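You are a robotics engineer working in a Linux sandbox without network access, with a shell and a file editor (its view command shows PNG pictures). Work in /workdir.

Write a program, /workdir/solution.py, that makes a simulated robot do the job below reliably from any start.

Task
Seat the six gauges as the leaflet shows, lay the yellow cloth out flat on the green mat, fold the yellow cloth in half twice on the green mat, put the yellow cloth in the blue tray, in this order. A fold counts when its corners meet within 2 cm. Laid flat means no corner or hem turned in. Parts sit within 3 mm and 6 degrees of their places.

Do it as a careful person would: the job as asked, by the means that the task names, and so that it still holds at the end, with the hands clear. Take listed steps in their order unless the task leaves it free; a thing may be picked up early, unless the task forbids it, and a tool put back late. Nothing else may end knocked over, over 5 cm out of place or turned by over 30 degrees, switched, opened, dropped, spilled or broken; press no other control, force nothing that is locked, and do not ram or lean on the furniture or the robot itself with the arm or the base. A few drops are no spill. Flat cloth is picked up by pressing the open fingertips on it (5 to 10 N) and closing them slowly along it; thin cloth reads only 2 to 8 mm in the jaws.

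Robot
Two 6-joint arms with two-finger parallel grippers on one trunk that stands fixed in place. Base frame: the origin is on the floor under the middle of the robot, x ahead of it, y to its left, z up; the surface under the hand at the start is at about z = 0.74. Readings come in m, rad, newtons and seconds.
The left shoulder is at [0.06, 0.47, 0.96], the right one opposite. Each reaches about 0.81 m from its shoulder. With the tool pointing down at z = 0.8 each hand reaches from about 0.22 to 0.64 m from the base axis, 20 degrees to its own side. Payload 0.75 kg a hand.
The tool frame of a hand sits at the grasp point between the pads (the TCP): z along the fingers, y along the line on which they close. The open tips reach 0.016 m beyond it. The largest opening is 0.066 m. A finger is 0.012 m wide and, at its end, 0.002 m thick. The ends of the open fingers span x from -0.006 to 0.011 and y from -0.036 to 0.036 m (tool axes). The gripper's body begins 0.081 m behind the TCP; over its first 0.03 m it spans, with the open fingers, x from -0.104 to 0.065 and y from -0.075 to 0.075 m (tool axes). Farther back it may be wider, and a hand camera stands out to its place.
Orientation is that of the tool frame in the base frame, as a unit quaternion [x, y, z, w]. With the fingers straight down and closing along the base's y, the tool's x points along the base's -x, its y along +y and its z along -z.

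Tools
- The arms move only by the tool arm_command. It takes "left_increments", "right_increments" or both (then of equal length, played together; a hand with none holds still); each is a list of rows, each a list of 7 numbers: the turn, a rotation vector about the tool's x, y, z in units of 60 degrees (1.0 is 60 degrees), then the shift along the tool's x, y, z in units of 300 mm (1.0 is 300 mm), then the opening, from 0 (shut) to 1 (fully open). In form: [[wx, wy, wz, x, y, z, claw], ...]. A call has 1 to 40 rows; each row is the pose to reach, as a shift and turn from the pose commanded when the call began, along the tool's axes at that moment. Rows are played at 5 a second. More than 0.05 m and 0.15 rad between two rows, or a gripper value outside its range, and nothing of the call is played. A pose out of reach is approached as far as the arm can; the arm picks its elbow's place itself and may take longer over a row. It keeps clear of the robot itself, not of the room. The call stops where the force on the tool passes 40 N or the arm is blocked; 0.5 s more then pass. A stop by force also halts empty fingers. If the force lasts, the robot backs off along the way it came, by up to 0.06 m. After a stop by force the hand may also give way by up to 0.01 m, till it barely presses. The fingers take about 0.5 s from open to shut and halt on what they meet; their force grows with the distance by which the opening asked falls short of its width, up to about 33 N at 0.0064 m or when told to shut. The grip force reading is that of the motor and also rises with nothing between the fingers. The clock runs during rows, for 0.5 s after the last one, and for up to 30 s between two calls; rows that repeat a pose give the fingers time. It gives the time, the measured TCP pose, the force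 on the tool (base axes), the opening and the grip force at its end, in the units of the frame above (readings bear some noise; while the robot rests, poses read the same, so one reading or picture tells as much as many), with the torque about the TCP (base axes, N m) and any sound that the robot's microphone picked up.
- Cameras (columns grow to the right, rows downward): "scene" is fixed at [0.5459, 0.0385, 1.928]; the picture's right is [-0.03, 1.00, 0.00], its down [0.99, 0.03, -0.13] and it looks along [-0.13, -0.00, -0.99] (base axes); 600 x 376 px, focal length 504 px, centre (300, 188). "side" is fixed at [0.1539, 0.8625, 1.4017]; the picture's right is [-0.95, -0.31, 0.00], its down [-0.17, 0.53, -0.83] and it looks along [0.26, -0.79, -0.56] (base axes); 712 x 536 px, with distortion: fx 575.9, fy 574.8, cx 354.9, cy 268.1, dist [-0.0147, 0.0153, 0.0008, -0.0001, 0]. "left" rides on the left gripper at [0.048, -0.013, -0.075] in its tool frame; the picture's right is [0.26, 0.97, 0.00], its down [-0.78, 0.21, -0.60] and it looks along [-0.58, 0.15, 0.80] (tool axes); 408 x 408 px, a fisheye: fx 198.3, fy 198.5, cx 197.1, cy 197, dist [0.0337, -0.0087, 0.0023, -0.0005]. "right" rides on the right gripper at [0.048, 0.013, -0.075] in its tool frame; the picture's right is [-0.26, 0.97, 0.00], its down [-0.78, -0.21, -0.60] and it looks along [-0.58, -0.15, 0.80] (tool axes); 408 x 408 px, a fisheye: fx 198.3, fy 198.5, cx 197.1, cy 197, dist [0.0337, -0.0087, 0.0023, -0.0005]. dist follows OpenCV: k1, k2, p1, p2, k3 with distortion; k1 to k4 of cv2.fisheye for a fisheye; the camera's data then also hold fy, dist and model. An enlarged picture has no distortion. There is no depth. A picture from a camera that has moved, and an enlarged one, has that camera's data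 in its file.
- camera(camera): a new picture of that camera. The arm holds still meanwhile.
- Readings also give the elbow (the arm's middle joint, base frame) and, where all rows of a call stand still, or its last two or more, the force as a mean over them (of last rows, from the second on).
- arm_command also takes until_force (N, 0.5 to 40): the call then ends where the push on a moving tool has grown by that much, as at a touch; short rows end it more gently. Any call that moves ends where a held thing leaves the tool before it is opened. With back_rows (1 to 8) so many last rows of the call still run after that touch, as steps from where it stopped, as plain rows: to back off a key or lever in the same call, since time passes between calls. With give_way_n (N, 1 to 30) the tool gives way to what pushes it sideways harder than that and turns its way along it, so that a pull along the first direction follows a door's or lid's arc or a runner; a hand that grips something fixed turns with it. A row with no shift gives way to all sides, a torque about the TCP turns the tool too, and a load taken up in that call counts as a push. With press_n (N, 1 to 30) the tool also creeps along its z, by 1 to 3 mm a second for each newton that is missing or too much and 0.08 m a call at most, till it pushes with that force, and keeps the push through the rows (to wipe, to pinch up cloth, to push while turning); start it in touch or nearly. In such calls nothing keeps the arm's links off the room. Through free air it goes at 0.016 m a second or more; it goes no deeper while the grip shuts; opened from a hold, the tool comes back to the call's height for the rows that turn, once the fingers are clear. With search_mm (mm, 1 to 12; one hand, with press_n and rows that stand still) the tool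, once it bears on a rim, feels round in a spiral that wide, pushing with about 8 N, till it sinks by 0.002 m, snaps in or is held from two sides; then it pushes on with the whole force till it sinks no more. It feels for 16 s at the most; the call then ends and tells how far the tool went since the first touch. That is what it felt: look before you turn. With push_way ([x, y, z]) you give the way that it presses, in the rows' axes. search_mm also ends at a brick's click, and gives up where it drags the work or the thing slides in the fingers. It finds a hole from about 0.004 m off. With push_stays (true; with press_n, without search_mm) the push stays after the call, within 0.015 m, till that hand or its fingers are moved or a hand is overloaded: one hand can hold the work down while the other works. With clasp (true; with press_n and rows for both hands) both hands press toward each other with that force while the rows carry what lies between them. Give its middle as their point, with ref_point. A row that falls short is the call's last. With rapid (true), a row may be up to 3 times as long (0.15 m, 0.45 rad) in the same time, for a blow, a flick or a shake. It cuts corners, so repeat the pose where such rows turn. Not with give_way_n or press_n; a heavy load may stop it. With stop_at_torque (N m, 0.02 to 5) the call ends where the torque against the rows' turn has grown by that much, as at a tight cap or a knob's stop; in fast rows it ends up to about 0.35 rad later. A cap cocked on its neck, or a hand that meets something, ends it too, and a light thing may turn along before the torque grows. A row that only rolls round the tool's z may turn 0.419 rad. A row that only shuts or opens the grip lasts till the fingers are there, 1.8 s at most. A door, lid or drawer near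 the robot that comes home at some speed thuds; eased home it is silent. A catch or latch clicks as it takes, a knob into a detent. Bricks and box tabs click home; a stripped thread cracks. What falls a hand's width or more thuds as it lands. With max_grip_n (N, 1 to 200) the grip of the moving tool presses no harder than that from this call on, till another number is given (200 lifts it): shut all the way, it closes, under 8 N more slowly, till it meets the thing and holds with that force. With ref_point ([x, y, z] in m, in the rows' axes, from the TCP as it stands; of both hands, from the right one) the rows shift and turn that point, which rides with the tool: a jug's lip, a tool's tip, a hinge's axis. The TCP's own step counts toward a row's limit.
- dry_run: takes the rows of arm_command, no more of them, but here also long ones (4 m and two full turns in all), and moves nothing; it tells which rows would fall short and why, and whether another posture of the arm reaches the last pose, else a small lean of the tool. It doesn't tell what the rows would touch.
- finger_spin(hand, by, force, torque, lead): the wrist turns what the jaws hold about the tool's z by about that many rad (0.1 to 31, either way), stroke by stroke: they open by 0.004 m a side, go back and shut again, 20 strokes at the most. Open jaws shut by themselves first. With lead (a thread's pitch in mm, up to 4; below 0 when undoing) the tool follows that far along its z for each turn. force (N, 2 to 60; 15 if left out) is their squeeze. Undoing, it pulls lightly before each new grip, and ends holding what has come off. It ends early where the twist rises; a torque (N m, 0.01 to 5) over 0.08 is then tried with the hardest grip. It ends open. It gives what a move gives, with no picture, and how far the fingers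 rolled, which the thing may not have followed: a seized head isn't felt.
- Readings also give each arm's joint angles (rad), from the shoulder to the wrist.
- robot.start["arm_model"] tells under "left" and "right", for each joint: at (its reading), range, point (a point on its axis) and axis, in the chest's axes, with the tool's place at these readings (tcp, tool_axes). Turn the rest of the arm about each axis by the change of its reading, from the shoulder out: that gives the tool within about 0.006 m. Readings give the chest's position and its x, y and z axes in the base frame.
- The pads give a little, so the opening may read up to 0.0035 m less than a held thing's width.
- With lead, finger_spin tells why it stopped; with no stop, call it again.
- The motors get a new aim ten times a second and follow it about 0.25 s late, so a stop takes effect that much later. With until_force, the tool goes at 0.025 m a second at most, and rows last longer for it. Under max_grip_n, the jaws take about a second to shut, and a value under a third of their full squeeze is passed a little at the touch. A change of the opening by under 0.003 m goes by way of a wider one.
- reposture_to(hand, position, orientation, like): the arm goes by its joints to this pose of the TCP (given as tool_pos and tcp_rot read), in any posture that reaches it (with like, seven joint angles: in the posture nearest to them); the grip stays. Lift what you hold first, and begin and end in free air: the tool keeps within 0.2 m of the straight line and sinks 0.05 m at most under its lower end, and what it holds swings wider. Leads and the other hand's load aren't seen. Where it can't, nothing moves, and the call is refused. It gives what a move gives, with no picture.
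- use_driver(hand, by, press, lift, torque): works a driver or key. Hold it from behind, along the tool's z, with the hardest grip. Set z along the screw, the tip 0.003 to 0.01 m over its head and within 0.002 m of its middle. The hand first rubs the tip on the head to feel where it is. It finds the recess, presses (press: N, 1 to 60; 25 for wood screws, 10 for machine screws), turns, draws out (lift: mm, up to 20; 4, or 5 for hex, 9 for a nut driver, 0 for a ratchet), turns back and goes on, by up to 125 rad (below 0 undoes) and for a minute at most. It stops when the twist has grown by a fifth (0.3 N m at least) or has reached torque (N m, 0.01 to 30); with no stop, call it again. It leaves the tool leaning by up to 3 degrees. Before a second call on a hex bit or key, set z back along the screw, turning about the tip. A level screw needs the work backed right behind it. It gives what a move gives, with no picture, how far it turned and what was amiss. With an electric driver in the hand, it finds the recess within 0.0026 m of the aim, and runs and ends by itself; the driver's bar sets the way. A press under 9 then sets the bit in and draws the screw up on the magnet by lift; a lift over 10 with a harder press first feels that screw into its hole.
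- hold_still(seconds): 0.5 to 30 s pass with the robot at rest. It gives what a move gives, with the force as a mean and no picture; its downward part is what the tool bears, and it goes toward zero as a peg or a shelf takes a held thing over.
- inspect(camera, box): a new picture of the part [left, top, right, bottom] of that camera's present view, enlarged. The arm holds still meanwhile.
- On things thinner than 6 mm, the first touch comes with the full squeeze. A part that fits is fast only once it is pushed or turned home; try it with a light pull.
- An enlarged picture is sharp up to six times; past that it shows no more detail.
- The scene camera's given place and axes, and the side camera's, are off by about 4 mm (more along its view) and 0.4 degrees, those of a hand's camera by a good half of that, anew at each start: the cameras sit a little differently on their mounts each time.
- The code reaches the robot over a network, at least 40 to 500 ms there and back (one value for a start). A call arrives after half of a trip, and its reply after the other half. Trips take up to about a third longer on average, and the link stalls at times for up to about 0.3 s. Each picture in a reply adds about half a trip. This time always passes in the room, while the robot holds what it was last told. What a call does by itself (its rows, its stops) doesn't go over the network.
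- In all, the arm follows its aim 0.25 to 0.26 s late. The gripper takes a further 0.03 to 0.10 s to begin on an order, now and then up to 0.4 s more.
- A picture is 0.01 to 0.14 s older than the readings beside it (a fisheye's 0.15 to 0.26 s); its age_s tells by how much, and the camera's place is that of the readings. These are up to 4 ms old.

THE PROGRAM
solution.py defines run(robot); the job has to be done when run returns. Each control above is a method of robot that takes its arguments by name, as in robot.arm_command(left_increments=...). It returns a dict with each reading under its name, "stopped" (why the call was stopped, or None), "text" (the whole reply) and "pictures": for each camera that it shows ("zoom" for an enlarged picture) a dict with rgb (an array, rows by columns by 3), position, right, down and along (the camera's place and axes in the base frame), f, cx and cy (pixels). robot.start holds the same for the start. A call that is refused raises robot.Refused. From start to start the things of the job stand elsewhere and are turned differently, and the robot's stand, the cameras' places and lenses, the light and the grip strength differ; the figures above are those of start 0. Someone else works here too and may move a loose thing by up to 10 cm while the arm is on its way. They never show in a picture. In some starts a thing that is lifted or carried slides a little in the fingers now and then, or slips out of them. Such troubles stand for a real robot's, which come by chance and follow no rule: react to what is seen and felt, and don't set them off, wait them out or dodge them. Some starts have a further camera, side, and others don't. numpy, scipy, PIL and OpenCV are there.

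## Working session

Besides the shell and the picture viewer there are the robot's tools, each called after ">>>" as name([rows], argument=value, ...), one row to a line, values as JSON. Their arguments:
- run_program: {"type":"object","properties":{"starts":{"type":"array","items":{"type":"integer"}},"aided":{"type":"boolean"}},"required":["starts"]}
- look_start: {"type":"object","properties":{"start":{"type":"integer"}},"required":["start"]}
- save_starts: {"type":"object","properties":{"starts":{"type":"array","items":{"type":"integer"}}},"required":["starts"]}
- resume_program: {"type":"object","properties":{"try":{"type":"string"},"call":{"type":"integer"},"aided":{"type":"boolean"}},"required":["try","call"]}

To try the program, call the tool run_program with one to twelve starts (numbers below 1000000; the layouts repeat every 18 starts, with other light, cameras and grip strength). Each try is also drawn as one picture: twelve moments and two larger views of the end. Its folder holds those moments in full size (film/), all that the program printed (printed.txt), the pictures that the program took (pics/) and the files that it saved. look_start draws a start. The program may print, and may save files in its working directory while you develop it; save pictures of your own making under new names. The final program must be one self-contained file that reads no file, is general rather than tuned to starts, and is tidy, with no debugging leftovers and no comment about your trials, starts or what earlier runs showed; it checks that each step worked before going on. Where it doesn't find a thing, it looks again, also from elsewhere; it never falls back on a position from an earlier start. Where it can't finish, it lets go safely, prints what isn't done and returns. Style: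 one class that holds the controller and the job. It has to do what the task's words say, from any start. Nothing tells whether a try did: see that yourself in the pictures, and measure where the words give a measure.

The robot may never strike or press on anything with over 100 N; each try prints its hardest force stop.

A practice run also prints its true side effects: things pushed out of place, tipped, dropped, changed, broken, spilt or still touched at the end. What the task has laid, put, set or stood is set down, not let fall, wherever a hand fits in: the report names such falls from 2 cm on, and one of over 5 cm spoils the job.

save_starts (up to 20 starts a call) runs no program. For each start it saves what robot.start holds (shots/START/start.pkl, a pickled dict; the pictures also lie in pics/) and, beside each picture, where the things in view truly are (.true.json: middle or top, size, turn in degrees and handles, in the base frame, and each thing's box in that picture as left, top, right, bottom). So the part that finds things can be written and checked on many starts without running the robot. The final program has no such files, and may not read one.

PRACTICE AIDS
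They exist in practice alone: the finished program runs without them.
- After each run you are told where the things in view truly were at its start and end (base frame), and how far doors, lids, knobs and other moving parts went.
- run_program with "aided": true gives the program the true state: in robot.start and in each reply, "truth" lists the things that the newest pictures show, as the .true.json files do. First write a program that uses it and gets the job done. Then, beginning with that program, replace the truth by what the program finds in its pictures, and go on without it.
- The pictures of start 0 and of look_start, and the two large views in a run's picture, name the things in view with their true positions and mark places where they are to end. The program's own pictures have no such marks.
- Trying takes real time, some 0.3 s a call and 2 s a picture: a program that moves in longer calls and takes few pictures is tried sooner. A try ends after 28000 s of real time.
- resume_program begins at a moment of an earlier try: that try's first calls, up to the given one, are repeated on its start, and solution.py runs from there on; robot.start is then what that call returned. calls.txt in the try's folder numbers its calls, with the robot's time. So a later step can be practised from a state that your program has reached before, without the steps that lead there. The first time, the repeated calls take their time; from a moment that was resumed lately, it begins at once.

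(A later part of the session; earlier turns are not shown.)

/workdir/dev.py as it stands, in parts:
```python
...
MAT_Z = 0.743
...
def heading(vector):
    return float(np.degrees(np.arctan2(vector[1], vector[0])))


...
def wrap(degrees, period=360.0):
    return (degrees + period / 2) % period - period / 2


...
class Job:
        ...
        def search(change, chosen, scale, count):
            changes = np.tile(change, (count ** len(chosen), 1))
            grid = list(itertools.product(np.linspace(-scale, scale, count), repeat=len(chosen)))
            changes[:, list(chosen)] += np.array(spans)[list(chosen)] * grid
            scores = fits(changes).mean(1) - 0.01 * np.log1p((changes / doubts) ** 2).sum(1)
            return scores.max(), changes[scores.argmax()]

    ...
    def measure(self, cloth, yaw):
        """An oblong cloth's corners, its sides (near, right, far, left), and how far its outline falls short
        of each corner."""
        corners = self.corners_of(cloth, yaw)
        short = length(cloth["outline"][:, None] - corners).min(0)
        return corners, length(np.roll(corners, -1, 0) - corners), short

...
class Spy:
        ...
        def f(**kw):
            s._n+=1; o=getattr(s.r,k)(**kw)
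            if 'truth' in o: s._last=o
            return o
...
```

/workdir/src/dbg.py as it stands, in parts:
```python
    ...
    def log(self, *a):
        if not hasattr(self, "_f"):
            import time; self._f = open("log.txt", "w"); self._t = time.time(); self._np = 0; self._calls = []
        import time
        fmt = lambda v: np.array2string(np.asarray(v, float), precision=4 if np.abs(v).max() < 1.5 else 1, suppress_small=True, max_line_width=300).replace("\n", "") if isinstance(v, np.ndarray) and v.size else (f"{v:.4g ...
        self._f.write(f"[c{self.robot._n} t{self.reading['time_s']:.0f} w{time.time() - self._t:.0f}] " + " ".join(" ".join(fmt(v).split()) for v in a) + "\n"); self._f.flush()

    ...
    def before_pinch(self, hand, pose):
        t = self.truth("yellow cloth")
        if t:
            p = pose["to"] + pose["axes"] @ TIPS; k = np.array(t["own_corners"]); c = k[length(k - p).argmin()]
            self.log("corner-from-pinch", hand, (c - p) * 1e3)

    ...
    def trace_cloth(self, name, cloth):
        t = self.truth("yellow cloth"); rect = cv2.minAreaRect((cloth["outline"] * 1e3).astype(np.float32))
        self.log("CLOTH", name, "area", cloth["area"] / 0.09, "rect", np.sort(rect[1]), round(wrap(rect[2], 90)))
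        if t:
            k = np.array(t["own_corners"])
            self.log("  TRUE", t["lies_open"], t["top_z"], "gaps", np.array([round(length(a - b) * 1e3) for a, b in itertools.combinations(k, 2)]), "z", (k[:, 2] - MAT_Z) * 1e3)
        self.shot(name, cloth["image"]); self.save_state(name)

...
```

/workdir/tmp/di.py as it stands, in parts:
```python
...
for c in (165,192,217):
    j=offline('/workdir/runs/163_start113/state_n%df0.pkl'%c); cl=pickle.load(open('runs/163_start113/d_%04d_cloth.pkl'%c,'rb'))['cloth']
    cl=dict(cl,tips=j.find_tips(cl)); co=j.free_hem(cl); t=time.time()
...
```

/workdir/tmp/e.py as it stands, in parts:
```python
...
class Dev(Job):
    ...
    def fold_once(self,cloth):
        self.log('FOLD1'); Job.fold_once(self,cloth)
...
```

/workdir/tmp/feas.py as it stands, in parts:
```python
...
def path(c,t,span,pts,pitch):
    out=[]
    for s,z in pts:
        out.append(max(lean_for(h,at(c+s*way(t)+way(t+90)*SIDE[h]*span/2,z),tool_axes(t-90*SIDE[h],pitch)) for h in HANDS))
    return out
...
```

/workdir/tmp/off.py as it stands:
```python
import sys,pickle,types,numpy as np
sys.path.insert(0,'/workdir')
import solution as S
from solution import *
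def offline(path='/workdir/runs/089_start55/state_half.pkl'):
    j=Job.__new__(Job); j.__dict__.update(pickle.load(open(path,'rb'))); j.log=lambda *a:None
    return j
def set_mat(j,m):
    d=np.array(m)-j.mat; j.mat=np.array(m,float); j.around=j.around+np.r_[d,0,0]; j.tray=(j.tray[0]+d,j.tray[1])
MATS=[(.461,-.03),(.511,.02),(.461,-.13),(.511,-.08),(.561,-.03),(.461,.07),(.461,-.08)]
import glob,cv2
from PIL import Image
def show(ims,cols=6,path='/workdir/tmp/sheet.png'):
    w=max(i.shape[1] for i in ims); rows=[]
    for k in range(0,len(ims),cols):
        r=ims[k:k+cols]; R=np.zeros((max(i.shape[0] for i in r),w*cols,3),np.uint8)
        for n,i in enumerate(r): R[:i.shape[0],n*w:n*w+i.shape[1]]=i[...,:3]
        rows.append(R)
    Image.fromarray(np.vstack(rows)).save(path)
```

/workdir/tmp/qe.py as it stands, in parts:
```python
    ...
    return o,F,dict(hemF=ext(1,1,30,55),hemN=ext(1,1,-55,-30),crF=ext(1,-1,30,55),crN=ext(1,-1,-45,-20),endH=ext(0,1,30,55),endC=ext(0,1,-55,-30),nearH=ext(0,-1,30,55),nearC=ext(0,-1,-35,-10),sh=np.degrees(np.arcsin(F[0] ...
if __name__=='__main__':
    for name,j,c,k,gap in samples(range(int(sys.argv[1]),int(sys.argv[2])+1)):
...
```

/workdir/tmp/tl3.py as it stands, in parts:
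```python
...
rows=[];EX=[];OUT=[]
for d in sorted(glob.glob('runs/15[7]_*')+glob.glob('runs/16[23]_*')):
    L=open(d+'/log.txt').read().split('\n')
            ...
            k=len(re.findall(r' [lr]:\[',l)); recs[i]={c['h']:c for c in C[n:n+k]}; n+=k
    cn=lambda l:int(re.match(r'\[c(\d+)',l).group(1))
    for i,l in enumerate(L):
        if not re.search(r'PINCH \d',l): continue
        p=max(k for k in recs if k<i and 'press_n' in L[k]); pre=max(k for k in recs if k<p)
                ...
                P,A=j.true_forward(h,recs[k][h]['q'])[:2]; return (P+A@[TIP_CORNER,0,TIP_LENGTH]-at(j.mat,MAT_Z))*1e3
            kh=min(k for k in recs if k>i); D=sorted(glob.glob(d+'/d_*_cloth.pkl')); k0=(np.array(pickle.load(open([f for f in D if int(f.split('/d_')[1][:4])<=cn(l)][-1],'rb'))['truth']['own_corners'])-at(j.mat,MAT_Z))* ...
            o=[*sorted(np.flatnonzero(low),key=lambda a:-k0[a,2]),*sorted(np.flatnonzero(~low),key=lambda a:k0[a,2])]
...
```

```bash
cd /workdir; for d in runs/164_*; do echo "== $d"; grep -hE "QK|SLIDE|FOLD1|STRADDLE|HALF|PINCH [0-9]|TRUEGAP . False|NEAT" $d/log.txt | sed -E 's/^\[c([0-9]+) t([0-9]+)[^]]*\] /c\1 t\2 /' | awk '/HALF/{h=$0; sub(/.*HALF/,"",h); next} /QK/{printf "\n  %s |%s", $0, h; next} /NEAT/{printf " N%.2f", $4; next} /SLIDE/{printf " SLIDE"} /STRADDLE/{printf " PUT"} /FOLD1|PINCH|TRUEGAP/{printf "\n %s", $0}' ; echo; done | cut -c1-150
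```

```text
== runs/164_start120

 c126 t225 FOLD1
 c174 t303 PINCH 2.1 2.1
  c185 t324 QK g10 xy10 (-6 4 1) (-4 7 3) (-4 9 4) (0 0 7) | [-4.7 4.1] N0.52 SLIDE
  c194 t338 QK g10 xy10 (0 -2 1) (1 0 3) (0 7 3) (1 0 7) | [-4.2 -1. ] N0.57
  c203 t352 QK g9 xy9 (-2 -2 1) (0 -1 3) (0 6 2) (1 1 7) | [-3.8 -2. ] PUT
  c220 t390 QK g11 xy8 (-3 10 3) (1 9 4) (3 9 6) (1 4 11) | [-4.9 1.4] N0.42
== runs/164_start121

 c257 t496 FOLD1
 c311 t602 FOLD1
 c420 t804 FOLD1
 c477 t905 PINCH 1.8 2.5
  c488 t926 QK g14 xy8 (-9 6 3) (-5 6 6) (-2 7 15) (-3 1 15) | [-9.3 5. ] N0.94
  c497 t941 QK g15 xy12 (-10 6 3) (-6 5 2) (-1 6 13) (0 0 12) | [-9. 5.2] PUT
  c514 t982 QK g19 xy17 (6 -2 3) (-7 2 4) (-7 7 12) (-7 0 12) | [-3.4 1.8] N0.85
== runs/164_start122

 c88 t145 FOLD1
 c124 t210 PINCH 2.5 7.6
  c135 t236 QK g31 xy31 (-27 -6 1) (-6 -23 2) (-21 5 1) (-9 -3 4) | [-11.2 -3.5] N0.79 SLIDE
  c144 t251 QK g35 xy35 (-15 -12 1) (2 -29 3) (-14 1 1) (-5 -4 3) | [ -2.3 -11.1] N0.73
  c153 t265 QK g36 xy36 (-19 -12 1) (-1 -29 2) (-19 3 1) (-6 -4 3) | [-5.4 -9.9] PUT
  c170 t300 QK g38 xy38 (-23 4 2) (2 -24 4) (-15 5 3) (-7 0 5) | [-5.1 -1.1] N0.57
== runs/164_start123

 c233 t499 FOLD1
 c271 t581 PINCH 0.0 0.0
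 c288 t614 PINCH 0.0 2.3
 c389 t834 FOLD1
 c427 t914 PINCH 2.9 2.3
  c438 t937 QK g25 xy13 (-16 -4 1) (-9 -8 7) (-3 -2 11) (-8 -13 23) | [-6.8 0.9] N0.83
  c447 t954 QK g22 xy15 (-20 -4 1) (-10 -7 4) (-4 -2 6) (-7 -7 19) | [-8.3 0.2] PUT
  c464 t996 QK g19 xy10 (-7 -13 2) (-1 -13 5) (-1 -5 9) (0 -10 20) | [-6.7 -3.9] N0.44
== runs/164_start124

 c524 t1120 FOLD1
== runs/164_start125

 c215 t400 FOLD1
 c281 t513 PINCH 2.0 2.4
  c292 t534 QK g16 xy12 (-10 -13 3) (-8 -6 7) (-8 -1 9) (-9 -8 19) | [-5.2 -1.6] N0.61
  c301 t548 QK g17 xy12 (-10 -14 2) (-8 -7 5) (-7 -2 6) (-7 -7 18) | [-4.6 -3.4] PUT
  c318 t586 QK g22 xy16 (0 -28 2) (0 -18 5) (4 -12 7) (0 -12 18) | [-2.7 -8. ] N0.52
== runs/164_start126

 c199 t338 FOLD1
 c238 t406 PINCH 2.2 2.2
  c249 t426 QK g16 xy10 (-4 3 1) (-1 1 7) (0 6 9) (2 -3 14) | [-3.7 2.5] N0.60
  c258 t440 QK g16 xy11 (-6 2 1) (-2 0 5) (0 5 6) (3 -2 13) | [-3.7 1.9] PUT
  c277 t479 QK g17 xy15 (7 -12 2) (0 -7 5) (0 0 4) (-2 -2 13) | [ -0.5 -11.3] N0.60
== runs/164_start127

 c100 t183 FOLD1
 c136 t254 PINCH 2.2 2.6
  c147 t276 QK g16 xy15 (-3 10 2) (-3 18 4) (-3 3 6) (-7 8 16) | [-7.4 9.8] N0.83 SLIDE
  c156 t292 QK g17 xy13 (0 -10 1) (0 1 4) (-1 0 12) (-4 1 12) | [-7.5 -2. ] N0.40
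  c165 t308 QK g14 xy13 (0 -8 1) (-1 2 3) (0 2 8) (-2 4 8) | [-8.7 -0.6] PUT
  c182 t346 QK g12 xy9 (-2 -5 3) (1 2 5) (2 2 11) (1 3 10) | [-9. -1.1] N0.52
== runs/164_start128

 c318 t687 FOLD1
 c390 t825 FOLD1
 c418 t873 FOLD1
 c436 t902 FOLD1
 c454 t931 FOLD1
 c472 t960 FOLD1
 c490 t989 FOLD1
 c508 t1019 FOLD1
 c526 t1048 FOLD1
 c544 t1077 FOLD1
 c562 t1106 FOLD1
 c580 t1136 FOLD1
 c598 t1166 FOLD1
 c616 t1195 FOLD1
 c634 t1224 FOLD1
== runs/164_start129

 c184 t337 FOLD1
 c220 t401 PINCH 2.2 2.5
  c231 t421 QK g25 xy16 (-9 -13 1) (-7 -13 7) (-4 0 5) (-7 -16 24) | [-7.9 7.7] N1.12
 c399 t740 FOLD1
 c437 t807 PINCH 0.0 2.5
== runs/164_start130

 c283 t523 FOLD1
 c320 t590 PINCH 2.9 2.0
 c331 t610 TRUEGAP 0 False False 112 112
== runs/164_start131

 c148 t292 FOLD1
 c186 t373 PINCH 2.3 2.2
  c197 t398 QK g17 xy17 (-11 4 1) (-6 9 2) (-6 17 2) (-2 1 6) | [-3.3 13.1] N0.96 SLIDE
  c206 t416 QK g25 xy25 (-9 -26 1) (-4 -21 2) (-4 -3 1) (-8 0 2) | [ -5.5 -13.7] N0.89
  c215 t432 QK g25 xy25 (-9 -26 1) (-4 -21 2) (-5 -3 1) (-8 0 2) | [ -5.4 -13.6] PUT
  c232 t471 QK g36 xy32 (-3 -32 2) (2 -23 3) (-3 -1 17) (-7 0 20) | [ -3.3 -22.8] N1.15
 c349 t733 FOLD1
 c397 t827 PINCH 2.3 2.3
  c408 t850 QK g20 xy19 (-17 4 3) (-31 -6 5) (-24 -5 12) (-15 -6 16) | [-10.1 4.6] N0.67 SLIDE
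  c417 t867 QK g22 xy21 (-11 -1 1) (-24 -17 3) (-21 -8 7) (-15 -6 14) | [-9.5 0.1] N0.57 SLIDE
  c426 t884 QK g26 xy25 (-8 -6 1) (-16 -28 3) (-17 -11 4) (-15 -5 15) | [-4.6 -7.1] N0.66
  c435 t900 QK g26 xy25 (-8 -5 1) (-16 -28 3) (-11 -8 4) (-14 -3 10) | [-3.8 -6.3] PUT
  c452 t938 QK g29 xy28 (-2 -5 2) (-22 -24 4) (-8 -4 4) (-11 0 13) | [-6.3 -4.7] N0.76
```

```bash
cd /workdir && sed -e "s#glob.glob('runs/15\[7\]_\*')+glob.glob('runs/16\[23\]_\*')#glob.glob('runs/'+sys.argv[1]+'_*')#" tmp/tl3.py > tmp/tl4.py && python3 tmp/tl4.py 164
```

```text
-8.5 nan r 164/130 press [143 146 147 137] +6 -1 pinched [128 137 134 143] -15 +3 hang [138 169 132 186] -48 +37 in [ -2  -3 -10 -13]
-7.0 1.5 r 164/123 press [149 137 150 149] +0 -13 pinched [134 124 129 130] +4 -5 hang [130 124 129 122] +8 -5 in [-23 -10  -5 -20]
-4.5 -2.5 l 164/131 press [145 145 152 153] -8 -7 pinched [130 134 132 140] -10 +2 hang [134 136 128 129] +5 +8 in [-20  -8 -11 -18]
-4.5 2.0 r 164/121 press [145 145 151 145] +0 -6 pinched [129 127 135 135] -6 -8 hang [134 129 135 123] +11 -6 in [-1  5 -4 -9]
-4.5 4.5 l 164/131 press [147 137 140 147] +0 -3 pinched [131 126 124 130] +1 +2 hang [136 128 115 122] +14 +13 in [-14 -23  -5 -12]
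-3.5 0.5 r 164/126 press [147 144 150 148] -1 -6 pinched [126 127 129 126] +0 -2 hang [134 127 131 129] +5 -4 in [  2   1  -7 -13]
-3.0 1.0 l 164/120 press [148 159 136 145] +3 +23 pinched [130 137 125 122] +8 +12 hang [134 131 129 130] +4 +2 in [-10  -2  -4 -13]
-2.5 -5.0 r 164/129 press [136 134 159 155] -19 -25 pinched [116 113 142 137] -21 -29 hang [132 128 131 128] +4 -3 in [ -3   1  -6 -23]
-1.5 -15.5 l 164/122 press [147 150 146 149] -2 +4 pinched [132 141 117 129] +3 +24 hang [123 148 110 121] +2 +38 in [-13 -12  -3  -8]
-0.5 -5.0 r 164/125 press [146 149 147 148] -2 +2 pinched [130 128 130 131] -1 -2 hang [136 135 131 128] +8 +4 in [-33 -23  -7 -14]
2.0 8.5 l 164/127 press [151 150 140 137] +14 +10 pinched [136 129 134 122] +14 -5 hang [136 135 125 121] +15 +10 in [-8 -3 -9 -8]
```

```bash
cd /workdir && for s in 121 123 124 128 129 130; do echo "== $s"; grep -hE "TROUBLE|PAIR|FETCH|DRAW|FLAT\?|PAT |FOLD1|STRIP\?|OFFSETS|PINCH [0-9]" runs/164_start$s/log.txt | sed -E 's/^\[c([0-9]+) t([0-9]+)[^]]*\] /\1 /' | awk '/FLAT/{a=$3; printf "\n%s %.2f", $1,a; if(a>0.85){$1=$2=$3="";printf "%s",$0}; next} /OFFSETS/{sub(/.*\] \[/,"[");printf " O%s",$0;next} /STRIP/{printf "\n%s S%.2f",$1,$3; next} {$1="";printf " |%s",substr($0,1,48)}' | sed -E 's/\.[0-9]( |\])/\1/g' | cut -c1-190 | awk '!(seen[substr($0,5,60)]++>1)'; echo; done
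```

```text
== 121

25 0.16 | FETCH right 0.4849
42 0.23 | PAIR 0.7583 0.1122
70 0.52 | PAIR 0 0.9198
90 0.65 | PAIR 0.779 0.7141
112 0.65 | PAIR 0.8582 0.6229
134 0.75 | PAIR 0.8556 0.2666
155 0.84 | DRAW IN | PAT [ 6 0 24 5] pat pat | PAT [ 8 2. 21 3]
190 0.98   [295 297 299 295] [ 8 2. 21 3] | PAIR 0.7162 0.7484
209 0.83 | PAIR 0.9418 0.08379
229 0.83 | DRAW IN | PAT [ 4 0 12 4] pat | PAT [ 5 1 13 3]
257 0.98   [296 297 298 294] [ 5 1 13 3] | FOLD1 | TROUBLE the right hand does not hold the cloth
274 0.84 | PAIR 0.9122 0.8527
292 0.83 | DRAW IN | PAT [1 4 4 4]
311 0.98   [294 298 297 295] [1 4 4 4] | FOLD1
328 S0.50 O[-13 5. ] -13
338 S0.48 O[-1.05 -1.45] -2.6
348 S0.48
348 0.48 | PAIR 0.8434 0.5731 | PAT [12 8 4 17] drag pat drag | TROUBLE the yellow cloth is out of reach | PAT [ 9 4 4 19]
392 0.94   [309 294 266 301] [ 9 4 4 19] | DRAW IN | PAT [0 3 4. 8] pat | TROUBLE the yellow cloth is out of reach | PAT [0 3 3 8]
420 0.97   [290 293 299 299. ] [0 3 3 8] | FOLD1
438 S0.49 O[-5 0] -7.8
448 S0.49 O[-3 4] -2.6
458 S0.48 O[-0 11] 2.6
468 S0.48 O[6 3. ] 2 | PINCH 1 2.5

== 123

25 0.14 | FETCH right 0.8405
41 0.25 | PAIR 0.01704 0.6556
64 0.63 | PAIR 0.765 0.9304
86 0.81 | DRAW IN | TROUBLE stopped in row 10 (left hand): the held
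108 0.44 | PAIR 0.164 0.8301
137 0.82 | DRAW IN | PAT [ 2 10 4 6] drag pat | PAT [3. 9 4. 3]
180 0.93   [287 288 300 277] [3. 9 4. 3] | PAIR 0.8052 0.7795
198 0.76 | DRAW IN | PAT [ 4 5 6 10] pat pat | PAT [4 6 4 7]
233 0.95   [293 299 297 279] [4 6 4 7] | FOLD1
251 S0.49 O[-3 -2] 2.6
261 S0.48 O[3 8. ] 9.021e-14 | PINCH 0 0 | TROUBLE the left hand does not hold the cloth
278 S0.49 O[5. 8] 9.021e-14 | PINCH 0 2 | TROUBLE the left hand does not hold the cloth
295 S0.46
295 0.46 | PAIR 0.8868 0.7502
314 0.55 | DRAW IN | PAT [ 2 6 11 4] pat drag | PAT [ 2 8 10 3]
351 0.92   [299 293 293 266] [ 2 8 10 3] | PAIR 0.8179 0.9242
370 0.84 | DRAW IN | PAT [2 4 4 5]
389 0.97   [295 295 299 290] [2 4 4 5] | FOLD1
407 S0.49 O[-0 -2] 9.021e-14
417 S0.49 O[8 5] 9.021e-14 | PINCH 2 2.3

== 124

31 0.18 | FETCH right 0.7758
48 0.32 | PAIR 0.8407 0.4899
72 0.53 | PAIR 0.6527 0.931
102 0.52 | PAIR 0.9192 0.8298
128 0.71 | DRAW IN | PAT [ 3 0 14 12. ] pat drag | PAT [8 0 7 6]
163 0.93   [293 293 287. 286] [8 0 7 6] | PAIR 0.4374 0.9428
183 0.79 | TROUBLE the cloth's corners are out of reach
190 0.79 | PAIR 0.8172 0.7711
210 0.79 | TROUBLE the cloth's corners are out of reach
217 0.79 | PAIR 0.7874 0.9369
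235 0.82 | TROUBLE the cloth's corners are out of reach
242 0.82 | FETCH right 0.8287
258 0.31 | PAIR 0.6087 0.7206
279 0.61 | PAIR 0.8051 0.1286
303 0.72 | DRAW IN | TROUBLE a pose is out of reach | PAT [9 1 2 8] pat pat | PAT [10 2 1 8]
339 0.93   [279 286 294 297] [10 2 1 8] | PAIR 0.8173 0.9209
357 0.87   [295 264 292 268. ] [10 3 5 7] | TROUBLE the cloth's corners are out of reach
364 0.87   [295 264 292 268] [10 3. 5 7] | PAIR 0.7101 0.9293
386 0.82 | DRAW IN | TROUBLE a pose is out of reach | PAT [ 4 8 4 13] pat pat | PAT [ 2 13 3 6]
431 0.96   [296 296 293 292] [ 2 13 3 6] | PAIR 0.7233 0.8298
456 0.79 | PAIR 0.8721 0.8282
481 0.77 | DRAW IN | PAT [ 7 0 10 7] pat drag pat | PAT [9 1 8 4]
524 0.94   [285 292 293 285] [9 1 8 4] | FOLD1
541 S0.50
541 0.50 | PAIR 0.6929 0.8081

== 128

28 0.20 | FETCH right 0.649
44 0.24 | PAIR 0.1878 0.02942
80 0.22 | FETCH right 0.6697
97 0.35 | PAIR 0.5586 0.2964
120 0.62 | DRAW IN | TROUBLE the right hand does not hold the cloth
141 0.27 | PAIR 0.7225 0.7101
162 0.31 | PAIR 0.3538 0.3194
197 0.67 | PAIR 0.849 0.2497
218 0.68 | DRAW IN | PAT [1. 1. 6 9] pat drag | PAT [1. 0 6 9]
251 0.94   [276 299 302 287] [1. 0 6 9] | PAIR 0.6518 0.7721
271 0.77 | PAIR 0.2601 0.8858
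291 0.77 | DRAW IN | PAT [3 1 2 6] pat | TROUBLE the yellow cloth is out of reach | PAT [3 1 1 6]
318 0.97   [288 295 301. 293] [3 1 1 6] | FOLD1 | TROUBLE the cloth cannot be laid within reach | PAT [3 1 2 6] pat | TROUBLE the yellow cloth is out of reach | PAT [3 1 2 6]
334 0.97   [288 295 300 293] [3 1 2 6] | PAIR 0.8899 0.694
353 0.81 | DRAW IN | PAT [13 1 4 4] pat | PAT [14 3 4 3]
390 0.97   [292 289 295 302] [14 3 4 3] | FOLD1 | TROUBLE the cloth cannot be laid within reach | PAT [14 3 4 3] pat | PAT [14 3 4 3] drag | PAT [14. 3 4 3]
418 0.97   [292 289 295 301] [14. 3 4 3] | FOLD1 | TROUBLE the cloth cannot be laid within reach | PAT [13 3 4 3] pat | PAT [13 4 4 2]
436 0.97   [294 290 294 300. ] [13 4 4 2] | FOLD1 | TROUBLE the cloth cannot be laid within reach | PAT [13 4 4 2] pat | PAT [13 4 4 2]
454 0.97   [294 290 294 300. ] [13 4 4 2] | FOLD1 | TROUBLE the cloth cannot be laid within reach | PAT [13 4 4 2] pat | PAT [13 4 4 2]
472 0.97   [294 290 294 299] [13 4 4 2] | FOLD1 | TROUBLE the cloth cannot be laid within reach | PAT [13 4 4 2] pat | PAT [13. 4 4 2]
490 0.97   [295 291 294 299] [13. 4 4 2] | FOLD1 | TROUBLE the cloth cannot be laid within reach | PAT [13. 4 4 2] pat | PAT [13 4 4 2]
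508 0.97   [295 291 294 299] [13 4 4 2] | FOLD1 | TROUBLE the cloth cannot be laid within reach | PAT [13 4 4 2] pat | PAT [12 4 4 2]
526 0.97   [295 291 294 298] [12 4 4 2] | FOLD1 | TROUBLE the cloth cannot be laid within reach | PAT [12 4 4 2] pat | PAT [13. 4 4 2]
544 0.97   [295 291 294 298] [13. 4 4 2] | FOLD1 | TROUBLE the cloth cannot be laid within reach | PAT [12 4 4 2] pat | PAT [13 4 4 2]
562 0.97   [295 291 294 299] [13 4 4 2] | FOLD1 | TROUBLE the cloth cannot be laid within reach | PAT [13 4 4 2] pat | PAT [12 4 4 2]
580 0.97   [295 291 294 299] [12 4 4 2] | FOLD1 | TROUBLE the cloth cannot be laid within reach | PAT [12 4 4 2] pat | PAT [12 4 4 2]
598 0.97   [295 291 294 297] [12 4 4 2] | FOLD1 | TROUBLE the cloth cannot be laid within reach | PAT [12 4 4 2] pat | PAT [11 5 4 2]
616 0.97   [295 292 294 297] [11 5 4 2] | FOLD1 | TROUBLE the cloth cannot be laid within reach | PAT [12 4 4 2] pat | PAT [11 5. 4 2]
634 0.97   [295 292 294 297] [11 5. 4 2] | FOLD1 | TROUBLE the cloth cannot be laid within reach | PAT [11 5 4 2] pat

== 129

24 0.25 | FETCH right 0.7742
40 0.31 | PAIR 0.8738 0.05709
65 0.39 | PAIR 0.8641 0.1483
92 0.48 | FETCH right 0.8352
109 0.32 | PAIR 0 0.5779
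130 0.74 | PAIR 0.906 0.9066
148 0.77 | DRAW IN | PAT [ 6 10 4 5] pat drag | PAT [3 6 3 5]
184 0.98   [290 296 300 296. ] [3 6 3 5] | FOLD1
201 S0.49 O[-2 0] -2.6
211 S0.49 O[9 1] 2 | PINCH 2 2.5
231 0.24 | PAIR 0.06058 0.3595
254 0.22 | PAIR 0.1751 0.7461
276 0.49 | PAIR 0.9175 0.42
298 0.53 | PAIR 0.697 0.7131
322 0.56 | PAIR 0.4031 0.5389
343 0.58 | PAIR 0.2241 0.7857
363 0.78 | DRAW IN | PAT [2 9 2 8] drag pat | PAT [1. 7 1 6]
399 0.95   [293 290 300 283] [1. 7 1 6] | FOLD1
417 S0.50 O[-0.9531 -0.0781] -2.6
427 S0.50 O[7 2] -2 | PINCH 0 2 | TROUBLE the left hand does not hold the cloth
444 S0.45
444 0.45 | PAIR 0.6944 0.896
466 0.63 | DRAW IN | PAT [5 8 3 9] pat pat | PAT [ 2 16 2 9]
502 0.95   [295 303 297 275] [ 2 16 2 9] | PAIR 0.3785 0.8767
520 0.85 | DRAW IN

== 130

26 0.12 | FETCH right 0.6115
42 0.24 | FETCH right 0.8911
58 0.34 | PAIR 0.1246 0.0433 | TROUBLE stopped in row 2 (right hand): the held
79 0.31 | PAIR 0.1868 0.5509
98 0.46 | PAIR 0.7457 0.3887
119 0.53 | PAIR 0 0.3247
139 0.74 | PAIR 0.5615 0.8716
161 0.82 | DRAW IN | PAT [ 7 11 3 18] pat pat drag | PAT [ 3 3 3 12] drag | PAT [ 3 3 3 12. ] drag
231 0.96   [293 293 296 293] [ 4 3 2 10] | PAIR 0.7112 0.6279
250 0.83 | DRAW IN | PAT [8 3 5. 7] pat pat | PAT [10 2 5 3]
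283 0.98   [299 291 295 299] [10 2 5 3] | FOLD1
301 S0.50 O[ 0.4138 -0.641 ] 2.6
311 S0.49 O[6. 2.] 5 | PINCH 2 2.0
331 0.29 | PAIR 0.4383 0.519
350 0.59 | PAIR 0.7601 0.485
374 0.72 | PAIR 0.3074 0.7935
397 0.80 | DRAW IN | TROUBLE stopped in row 7 (left hand): the held 
418 0.48 | PAIR 0.1707 0.44
435 0.48 | DRAW IN
452 0.39 | PAIR 0.5367 0.8218
477 0.35 | PAIR 0.07489 0.8666
498 0.79 | PAIR 0.8691 0.2359
515 0.81 | DRAW IN
```

```bash
cd /workdir && cat > tmp/dg.py <<'E'
import sys,time; sys.path.insert(0,'tmp')
from off import *
ims=[]
def load(s,c,r=164):
    d='runs/%d_start%d/'%(r,s); j=offline(glob.glob(d+'state_n%df?.pkl'%c)[0]); P=pickle.load(open(d+'d_%04d_cloth.pkl'%c,'rb')); j.trace_mask=j.trace_pair=lambda *a:None
    return j,P['cloth'],P['truth']
if __name__=='__main__':
  for s,c in [(121,190),(121,348),(123,295),(123,180),(123,351),(124,163),(124,183),(124,357),(124,339),(124,431),(124,541),(128,251),(128,318),(128,390),(129,444),(129,502),(130,231),(130,331)]:
    j,cl,t=load(s,c); yaw=0
    co,sides,short=j.measure(cl,0)
    print(s,c,'mat',j.mat.round(3),'rel',((co-j.mat)*1e3).round().astype(int).tolist(),'yaw %.0f'%wrap(heading(co[0]-co[1])-90),'sides',(sides*1e3).round().astype(int),'short',(short*1e3).round().astype(int),'open',t['lies_open'],'z',[int((k[2]-MAT_Z)*1e3) for k in t['own_corners']])
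    im=cv2.resize(cl['image'],None,fx=.6,fy=.6); cv2.putText(im,'%d c%d'%(s,c),(3,14),0,.5,(255,0,255),1); ims.append(im)
  show(ims,6)
E
python3 tmp/dg.py
```

```text
121 190 mat [ 0.507 -0.081] rel [[-159, 147], [-161, -149], [136, -156], [136, 144]] yaw -0 sides [295 298 300 296] short [ 9  2 21  3] open 0.99 z [8, 1, 1, 6]
121 348 mat [ 0.507 -0.081] rel [[-166, 157], [-189, -142], [-32, -145], [-37, 153]] yaw -4 sides [301 156 298 129] short [6 5 7 5] open 0.49 z [7, 5, 4, 19]
123 295 mat [ 0.467 -0.028] rel [[-131, 106], [-141, -183], [5, -183], [17, 84]] yaw -2 sides [290 146 268 149] short [7 3 7 3] open 0.46 z [12, 18, 14, 1]
123 180 mat [ 0.467 -0.028] rel [[-143, 145], [-162, -142], [126, -157], [134, 143]] yaw -4 sides [288 289 300 277] short [3 9 4 3] open 0.93 z [1, 1, 9, 4]
123 351 mat [ 0.467 -0.028] rel [[-153, 149], [-166, -150], [128, -151], [114, 143]] yaw -2 sides [299 294 294 266] short [ 3  8 11  3] open 0.94 z [8, 16, 2, 1]
124 163 mat [0.514 0.02 ] rel [[-162, 126], [-146, -168], [147, -153], [125, 133]] yaw 3 sides [294 293 287 287] short [8 0 8 7] open 0.95 z [1, 12, 13, 1]
124 183 mat [0.514 0.02 ] rel [[-90, 145], [-100, -146], [156, -146], [161, 126]] yaw -2 sides [291 257 272 252] short [20 13  2  2] open 0.8 z [13, 1, 5, 3]
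124 357 mat [0.514 0.02 ] rel [[-93, 130], [-94, -166], [170, -162], [175, 130]] yaw -0 sides [296 265 292 268] short [11  3  5  7] open 0.89 z [6, 1, 1, 1]
124 339 mat [0.514 0.02 ] rel [[-157, 135], [-155, -144], [132, -147], [140, 147]] yaw 1 sides [279 286 294 297] short [10  2  2  8] open 0.94 z [8, 13, 1, 15]
124 431 mat [0.514 0.02 ] rel [[-165, 135], [-200, -159], [95, -181], [126, 112]] yaw -7 sides [296 296 294 293] short [ 2 14  4  7] open 0.98 z [1, 11, 1, 1]
124 541 mat [0.514 0.02 ] rel [[-159, 184], [-179, -103], [-34, -123], [-3, 189]] yaw -4 sides [288 146 313 156] short [ 6  2  4 28] open 0.51 z [2, 10, 6, 4]
128 251 mat [ 0.458 -0.132] rel [[-149, 134], [-149, -143], [150, -147], [137, 155]] yaw -0 sides [277 299 303 287] short [1 1 6 9] open 0.96 z [15, 6, 9, 1]
128 318 mat [ 0.458 -0.132] rel [[-142, 144], [-145, -145], [150, -155], [152, 146]] yaw -1 sides [289 296 301 294] short [4 1 2 7] open 0.98 z [1, 6, 10, 1]
128 390 mat [ 0.458 -0.132] rel [[-164, 152], [-155, -141], [134, -144], [138, 152]] yaw 2 sides [293 289 296 302] short [15  3  4  3] open 0.98 z [8, 1, 5, 1]
129 444 mat [ 0.509 -0.09 ] rel [[-182, 142], [-166, -135], [-20, -118], [-34, 150]] yaw 3 sides [278 146 269 148] short [3 3 2 5] open 0.46 z [13, 5, 6, 11]
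129 502 mat [ 0.509 -0.09 ] rel [[-168, 139], [-190, -156], [114, -147], [107, 151]] yaw -4 sides [296 304 297 275] short [ 3 17  2  9] open 0.96 z [4, 1, 7, 1]
130 231 mat [ 0.56  -0.033] rel [[-192, 148], [-187, -146], [106, -144], [101, 153]] yaw 1 sides [293 293 297 293] short [ 4  4  3 10] open 0.98 z [3, 4, 9, 12]
130 331 mat [ 0.56  -0.033] rel [[-177, -16], [-104, -138], [17, -68], [-58, 117]] yaw 31 sides [142 140 199 178] short [ 1  2  2 28] open 0.3 z [1, 1, 1, 13]
```

View /workdir/tmp/sheet.png

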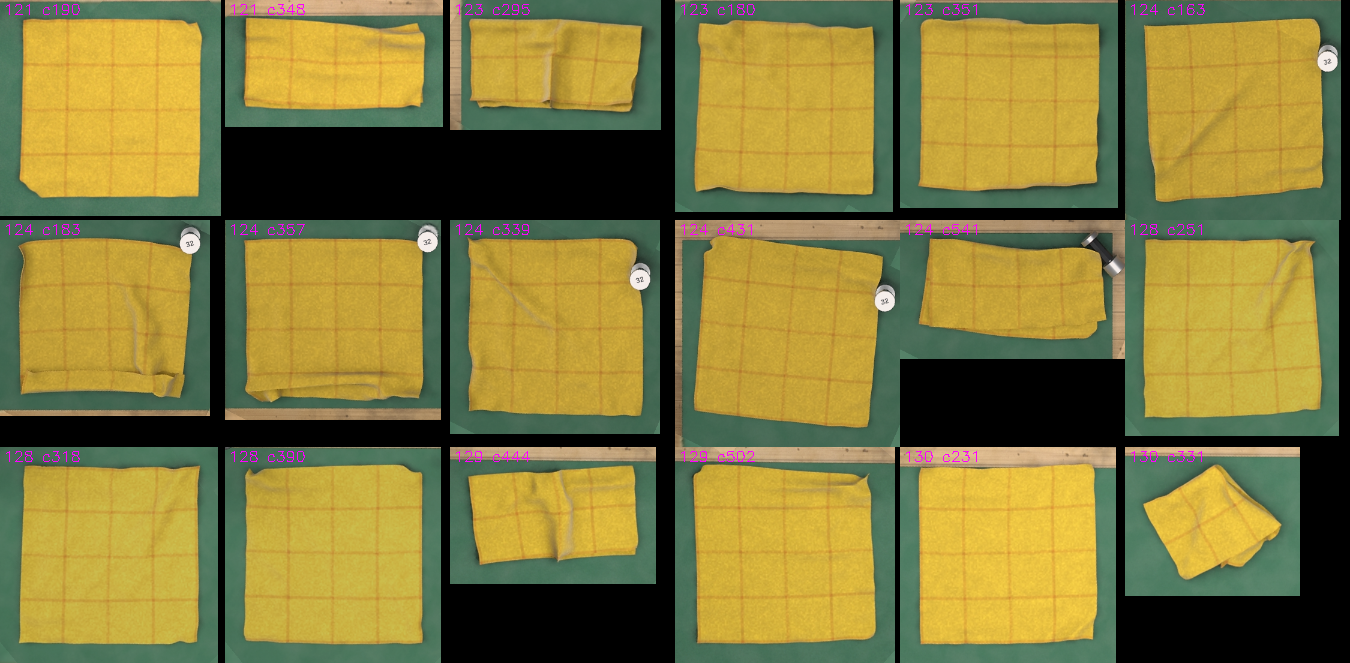

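```bash
cd /workdir && cat > tmp/dg2.py <<'E'
import sys; sys.path.insert(0,'tmp')
from dg import *
import re
class Stop(Exception): pass
def stop(*a,**k): raise Stop
for s,c in [(128,318),(128,390)]:
  for bare in (0,1):
    j,cl,t=load(s,c); j.find_stripe_bias=stop
    if bare: j.around=j.around[(j.around[:,0]>0.46)|(j.around[:,1]<-0.3)]
    try: j.fold_once(cl)
    except Stop: print(s,c,bare,'ok')
    except Trouble as e: print(s,c,bare,e)
cn=lambda l:int(re.match(r'\[c(\d+)',l).group(1))
for d in sorted(glob.glob('runs/157_*')+glob.glob('runs/16[234]_*')):
    L=open(d+'/log.txt').read().split('\n'); D=sorted(glob.glob(d+'/d_*_cloth.pkl')); num=lambda f:int(f.split('/d_')[1][:4])
    T=lambda c:pickle.load(open([f for f in D if num(f)<=c][-1],'rb'))
    for i,l in enumerate(L):
        if not re.search(r'PINCH \d',l): continue
        q=[x for x in L[i:i+40] if '] QK' in x][:1]
        if not q: continue
        f1=[x for x in L[:i] if 'FOLD1' in x][-1]
        P=T(cn(l)); k0=np.array(P['truth']['own_corners']); far='r' if P['mat'][1]<0 else 'l'
        top=(k0[:,1]-k0[:,1].mean())*(1 if far=='l' else -1)<0
        kf=np.array(T(cn(f1))['truth']['own_corners'])
        o=[*sorted(np.flatnonzero(~top),key=lambda a:kf[a,0]),*sorted(np.flatnonzero(top),key=lambda a:-kf[a,0])]
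        z=lambda k:((np.array(k)[o,2]-MAT_Z)*1e3).round().astype(int)
        kq=T(cn(q[0]))['truth']['own_corners']
        print(d[5:].replace('_start','/').ljust(8),far,'flat',z(kf),'strip',z(k0),'quarter',z(kq))
E
python3 tmp/dg2.py; for s in 123 129; do grep -B9 -E "PINCH 0.0" runs/164_start$s/log.txt | grep -E " mv " | cut -c1-175; done
```

```text
128 318 0 the cloth cannot be laid within reach
128 318 1 ok
128 390 0 the cloth cannot be laid within reach
128 390 1 ok
157/84   l flat [ 3  1  6 15] strip [1 4 9 1] quarter [ 3  1 18  6]
157/86   l flat [1 4 1 2] strip [8 7 3 1] quarter [2 1 7 5]
157/87   r flat [ 1 13  2  1] strip [ 4 15  8  8] quarter [ 1  1 15 12]
157/89   r flat [ 2  1  1 13] strip [5 4 7 1] quarter [23 13 21 12]
157/90   r flat [1 1 1 7] strip [13 14  4  1] quarter [2 1 8 6]
157/91   l flat [8 9 1 9] strip [ 4 14  5  1] quarter [ 1  1 12  2]
157/92   r flat [1 1 1 6] strip [10  4  7  3] quarter [1 1 7 7]
157/93   r flat [ 2  1  2 10] strip [1 3 7 3] quarter [5 2 9 7]
157/94   r flat [1 1 4 1] strip [11 13  9  6] quarter [ 1  1 13  9]
157/95   l flat [1 3 8 6] strip [ 9 13  8  1] quarter [ 2  1 11  1]
162/102  l flat [1 2 5 5] strip [7 7 6 1] quarter [2 1 9 5]
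162/102  l flat [10  1  7  1] strip [ 1  7 10  6] quarter [13  4 22 18]
162/103  r flat [ 1  2  2 10] strip [3 3 7 1] quarter [ 1  1 10  6]
162/103  r flat [8 4 1 6] strip [1 9 3 5] quarter [6 3 6 8]
162/104  l flat [3 6 4 2] strip [ 1  9 11  6] quarter [ 5  1 17 11]
162/105  r flat [2 1 6 1] strip [ 1  3 14 11] quarter [ 3  1 18 15]
162/106  l flat [ 1  1 12  1] strip [ 7  8 23 11] quarter [11  1 31 18]
162/106  l flat [ 1  1 13  7] strip [ 8 11 16  5] quarter [ 3  1 21 11]
162/107  r flat [ 4  4  1 13] strip [2 5 6 4] quarter [4 1 8 8]
162/97   r flat [16  1  1  5] strip [1 6 5 4] quarter [23  4 19 25]
162/97   r flat [ 4 11  6  1] strip [ 4 15  9  7] quarter [ 4  1 15  8]
162/98   r flat [4 1 4 5] strip [ 4  4 14  5] quarter [ 1  4 12  5]
162/99   r flat [4 1 1 9] strip [10  8  3  1] quarter [ 7  1 11  7]
163/108  r flat [12  1  2  9] strip [ 2  4 10  5] quarter [11  4 17 13]
163/112  r flat [1 1 1 1] strip [ 1  3 13 12] quarter [ 4  3  5 12]
163/114  r flat [1 1 1 1] strip [10  8  3  2] quarter [1 7 2 5]
163/115  r flat [ 1  9  7 10] strip [ 8 15  9  6] quarter [ 1  1 11 11]
164/120  l flat [8 1 1 3] strip [1 9 3 1] quarter [3 1 7 4]
164/121  r flat [7 1 1 1] strip [5 6 4 3] quarter [ 6  3 15 15]
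164/122  l flat [6 1 1 1] strip [1 3 2 1] quarter [2 1 4 1]
164/123  r flat [10 13 15  1] strip [ 6 15 18  7] quarter [ 7  1 23 11]
164/125  r flat [9 1 7 7] strip [ 1  3 13  5] quarter [ 7  3 19  9]
164/126  r flat [11  6  6  7] strip [ 1 10 10  1] quarter [ 7  1 14  9]
164/127  l flat [3 1 1 1] strip [ 3  4  3 12] quarter [ 4  2  6 16]
164/129  r flat [ 9  1 16  6] strip [ 1 10 18  1] quarter [ 7  1 24  5]
164/131  l flat [11 11  1  1] strip [ 1 14  2  1] quarter [2 1 6 2]
164/131  l flat [4 1 1 8] strip [9 4 8 2] quarter [ 3  5 16 12]
[c265 t567 w889] mv 4 l:[0.321,-0.061,0.762] e[0.7,2.1,-2.8] F[0,-5,6] w40.3 g0.0 r:[0.47,-0.071,0.764] e[0.0,-0.8,-1.0] F[4,4,5] w50.0 g0.1
[c266 t569 w893] mv 5 l:[0.322,-0.062,0.762] e[1.8,1.0,-3.2] F[-7,17,14] w40.0 g0.1 r:[0.47,-0.07,0.762] e[0.4,-0.4,-3.3] F[4,4,15] w49.1 g0.1 {'press_n': 6.5, 'push_way': [0.
[c267 t572 w899] mv 8 l:[0.323,-0.061,0.761] e[2.2,2.1,-3.6] F[-1,0,1] w3.8 g0.3 {'max_grip_n': 200} stopped in row 7 (left hand): the held thing left the tool; the commanded 
[c268 t574 w903] mv 4 l:[0.323,-0.061,0.762] e[-0.0,-0.1,0.1] F[1,-11,1] w3.4 g0.1 {'max_grip_n': 200}
[c269 t578 w913] mv 8 r:[0.47,-0.07,0.763] e[0.4,-0.3,-2.6] F[0,0,0] w4.0 g0.0 {'max_grip_n': 200}
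[c270 t579 w915] mv 3 l:[0.323,-0.061,0.762] e[-0.1,-0.1,0.1] F[0,-6,1] w0.0 g18.4 r:[0.47,-0.07,0.763] e[0.5,-0.3,-2.6] F[-1,-1,0] w0.0 g15.2 {'max_grip_n': 10}
[c271 t581 w917] mv 4 l:[0.323,-0.063,0.789] e[0.2,-2.5,2.5] F[5,-24,-10] w0.0 g18.5 r:[0.471,-0.069,0.793] e[0.8,0.7,2.4] F[-2,-2,-8] w0.0 g16.5
[c282 t602 w931] mv 4 l:[0.322,-0.067,0.767] e[-0.1,-2.9,2.0] F[1,-4,5] w40.0 g0.1 r:[0.474,-0.07,0.766] e[1.1,1.5,0.1] F[3,4,6] w50.4 g0.0
[c283 t604 w935] mv 5 l:[0.322,-0.067,0.761] e[-0.2,-2.9,-3.7] F[-11,24,17] w41.6 g3.6 r:[0.475,-0.07,0.762] e[1.8,1.7,-3.2] F[2,5,15] w50.0 g0.8 {'press_n': 6.5, 'push_way': 
[c284 t606 w938] mv 8 l:[0.323,-0.066,0.761] e[0.9,-2.4,-3.8] F[0,1,1] w13.7 g1.2 {'max_grip_n': 200} stopped in row 4 (left hand): the force on the tool passed its limit at 4
[c285 t608 w941] mv 4 l:[0.324,-0.067,0.762] e[1.0,-0.6,0.9] F[0,4,2] w3.1 g0.0 {'max_grip_n': 200}
[c286 t611 w947] mv 8 r:[0.475,-0.07,0.763] e[1.8,1.8,-2.2] F[2,1,0] w3.4 g0.5 {'max_grip_n': 200}
[c287 t612 w952] mv 3 l:[0.324,-0.066,0.762] e[0.8,-0.2,0.8] F[-2,14,4] w0.0 g21.0 r:[0.475,-0.07,0.763] e[1.6,1.8,-2.3] F[-1,-2,2] w2.3 g10.4 {'max_grip_n': 10}
[c288 t614 w956] mv 4 l:[0.324,-0.067,0.79] e[1.0,-0.7,3.7] F[6,-24,-10] w0.0 g21.2 r:[0.475,-0.07,0.795] e[1.8,1.4,4.5] F[10,12,-8] w2.3 g10.9
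[c431 t795 w1372] mv 4 l:[0.328,-0.084,0.768] e[0.8,-3.7,3.3] F[-2,8,6] w39.6 g0.0 r:[0.48,-0.08,0.764] e[0.2,2.7,-1.8] F[4,7,5] w49.7 g0.2
[c432 t796 w1377] mv 5 l:[0.33,-0.087,0.764] e[2.6,-6.4,-1.3] F[-6,18,13] w40.3 g1.8 r:[0.48,-0.079,0.763] e[0.6,3.6,-2.5] F[5,5,14] w49.0 g0.1 {'press_n': 6.5, 'push_way': [0
[c433 t799 w1384] mv 8 l:[0.332,-0.088,0.764] e[4.3,-7.5,-1.4] F[-6,21,12] w4.7 g1.2 {'max_grip_n': 200}
[c434 t802 w1394] mv 8 r:[0.481,-0.077,0.763] e[1.3,5.8,-2.1] F[-10,-11,1] w3.6 g0.0 {'max_grip_n': 200} stopped in row 7 (right hand): the held thing left the tool; the comma
[c435 t803 w1397] mv 4 r:[0.481,-0.076,0.763] e[0.4,0.2,-0.3] F[12,15,6] w3.6 g0.0 {'max_grip_n': 200}
[c436 t805 w1401] mv 3 l:[0.332,-0.089,0.764] e[4.4,-7.9,-0.8] F[1,-2,0] w0.0 g18.8 r:[0.481,-0.076,0.763] e[0.4,0.2,-0.1] F[-5,-4,4] w2.5 g11.1 {'max_grip_n': 10}
[c437 t807 w1403] mv 4 l:[0.331,-0.087,0.79] e[4.0,-6.2,-0.3] F[2,-12,-10] w0.0 g18.8 r:[0.481,-0.077,0.789] e[0.7,-0.3,0.5] F[0,0,-8] w2.5 g11.7
```

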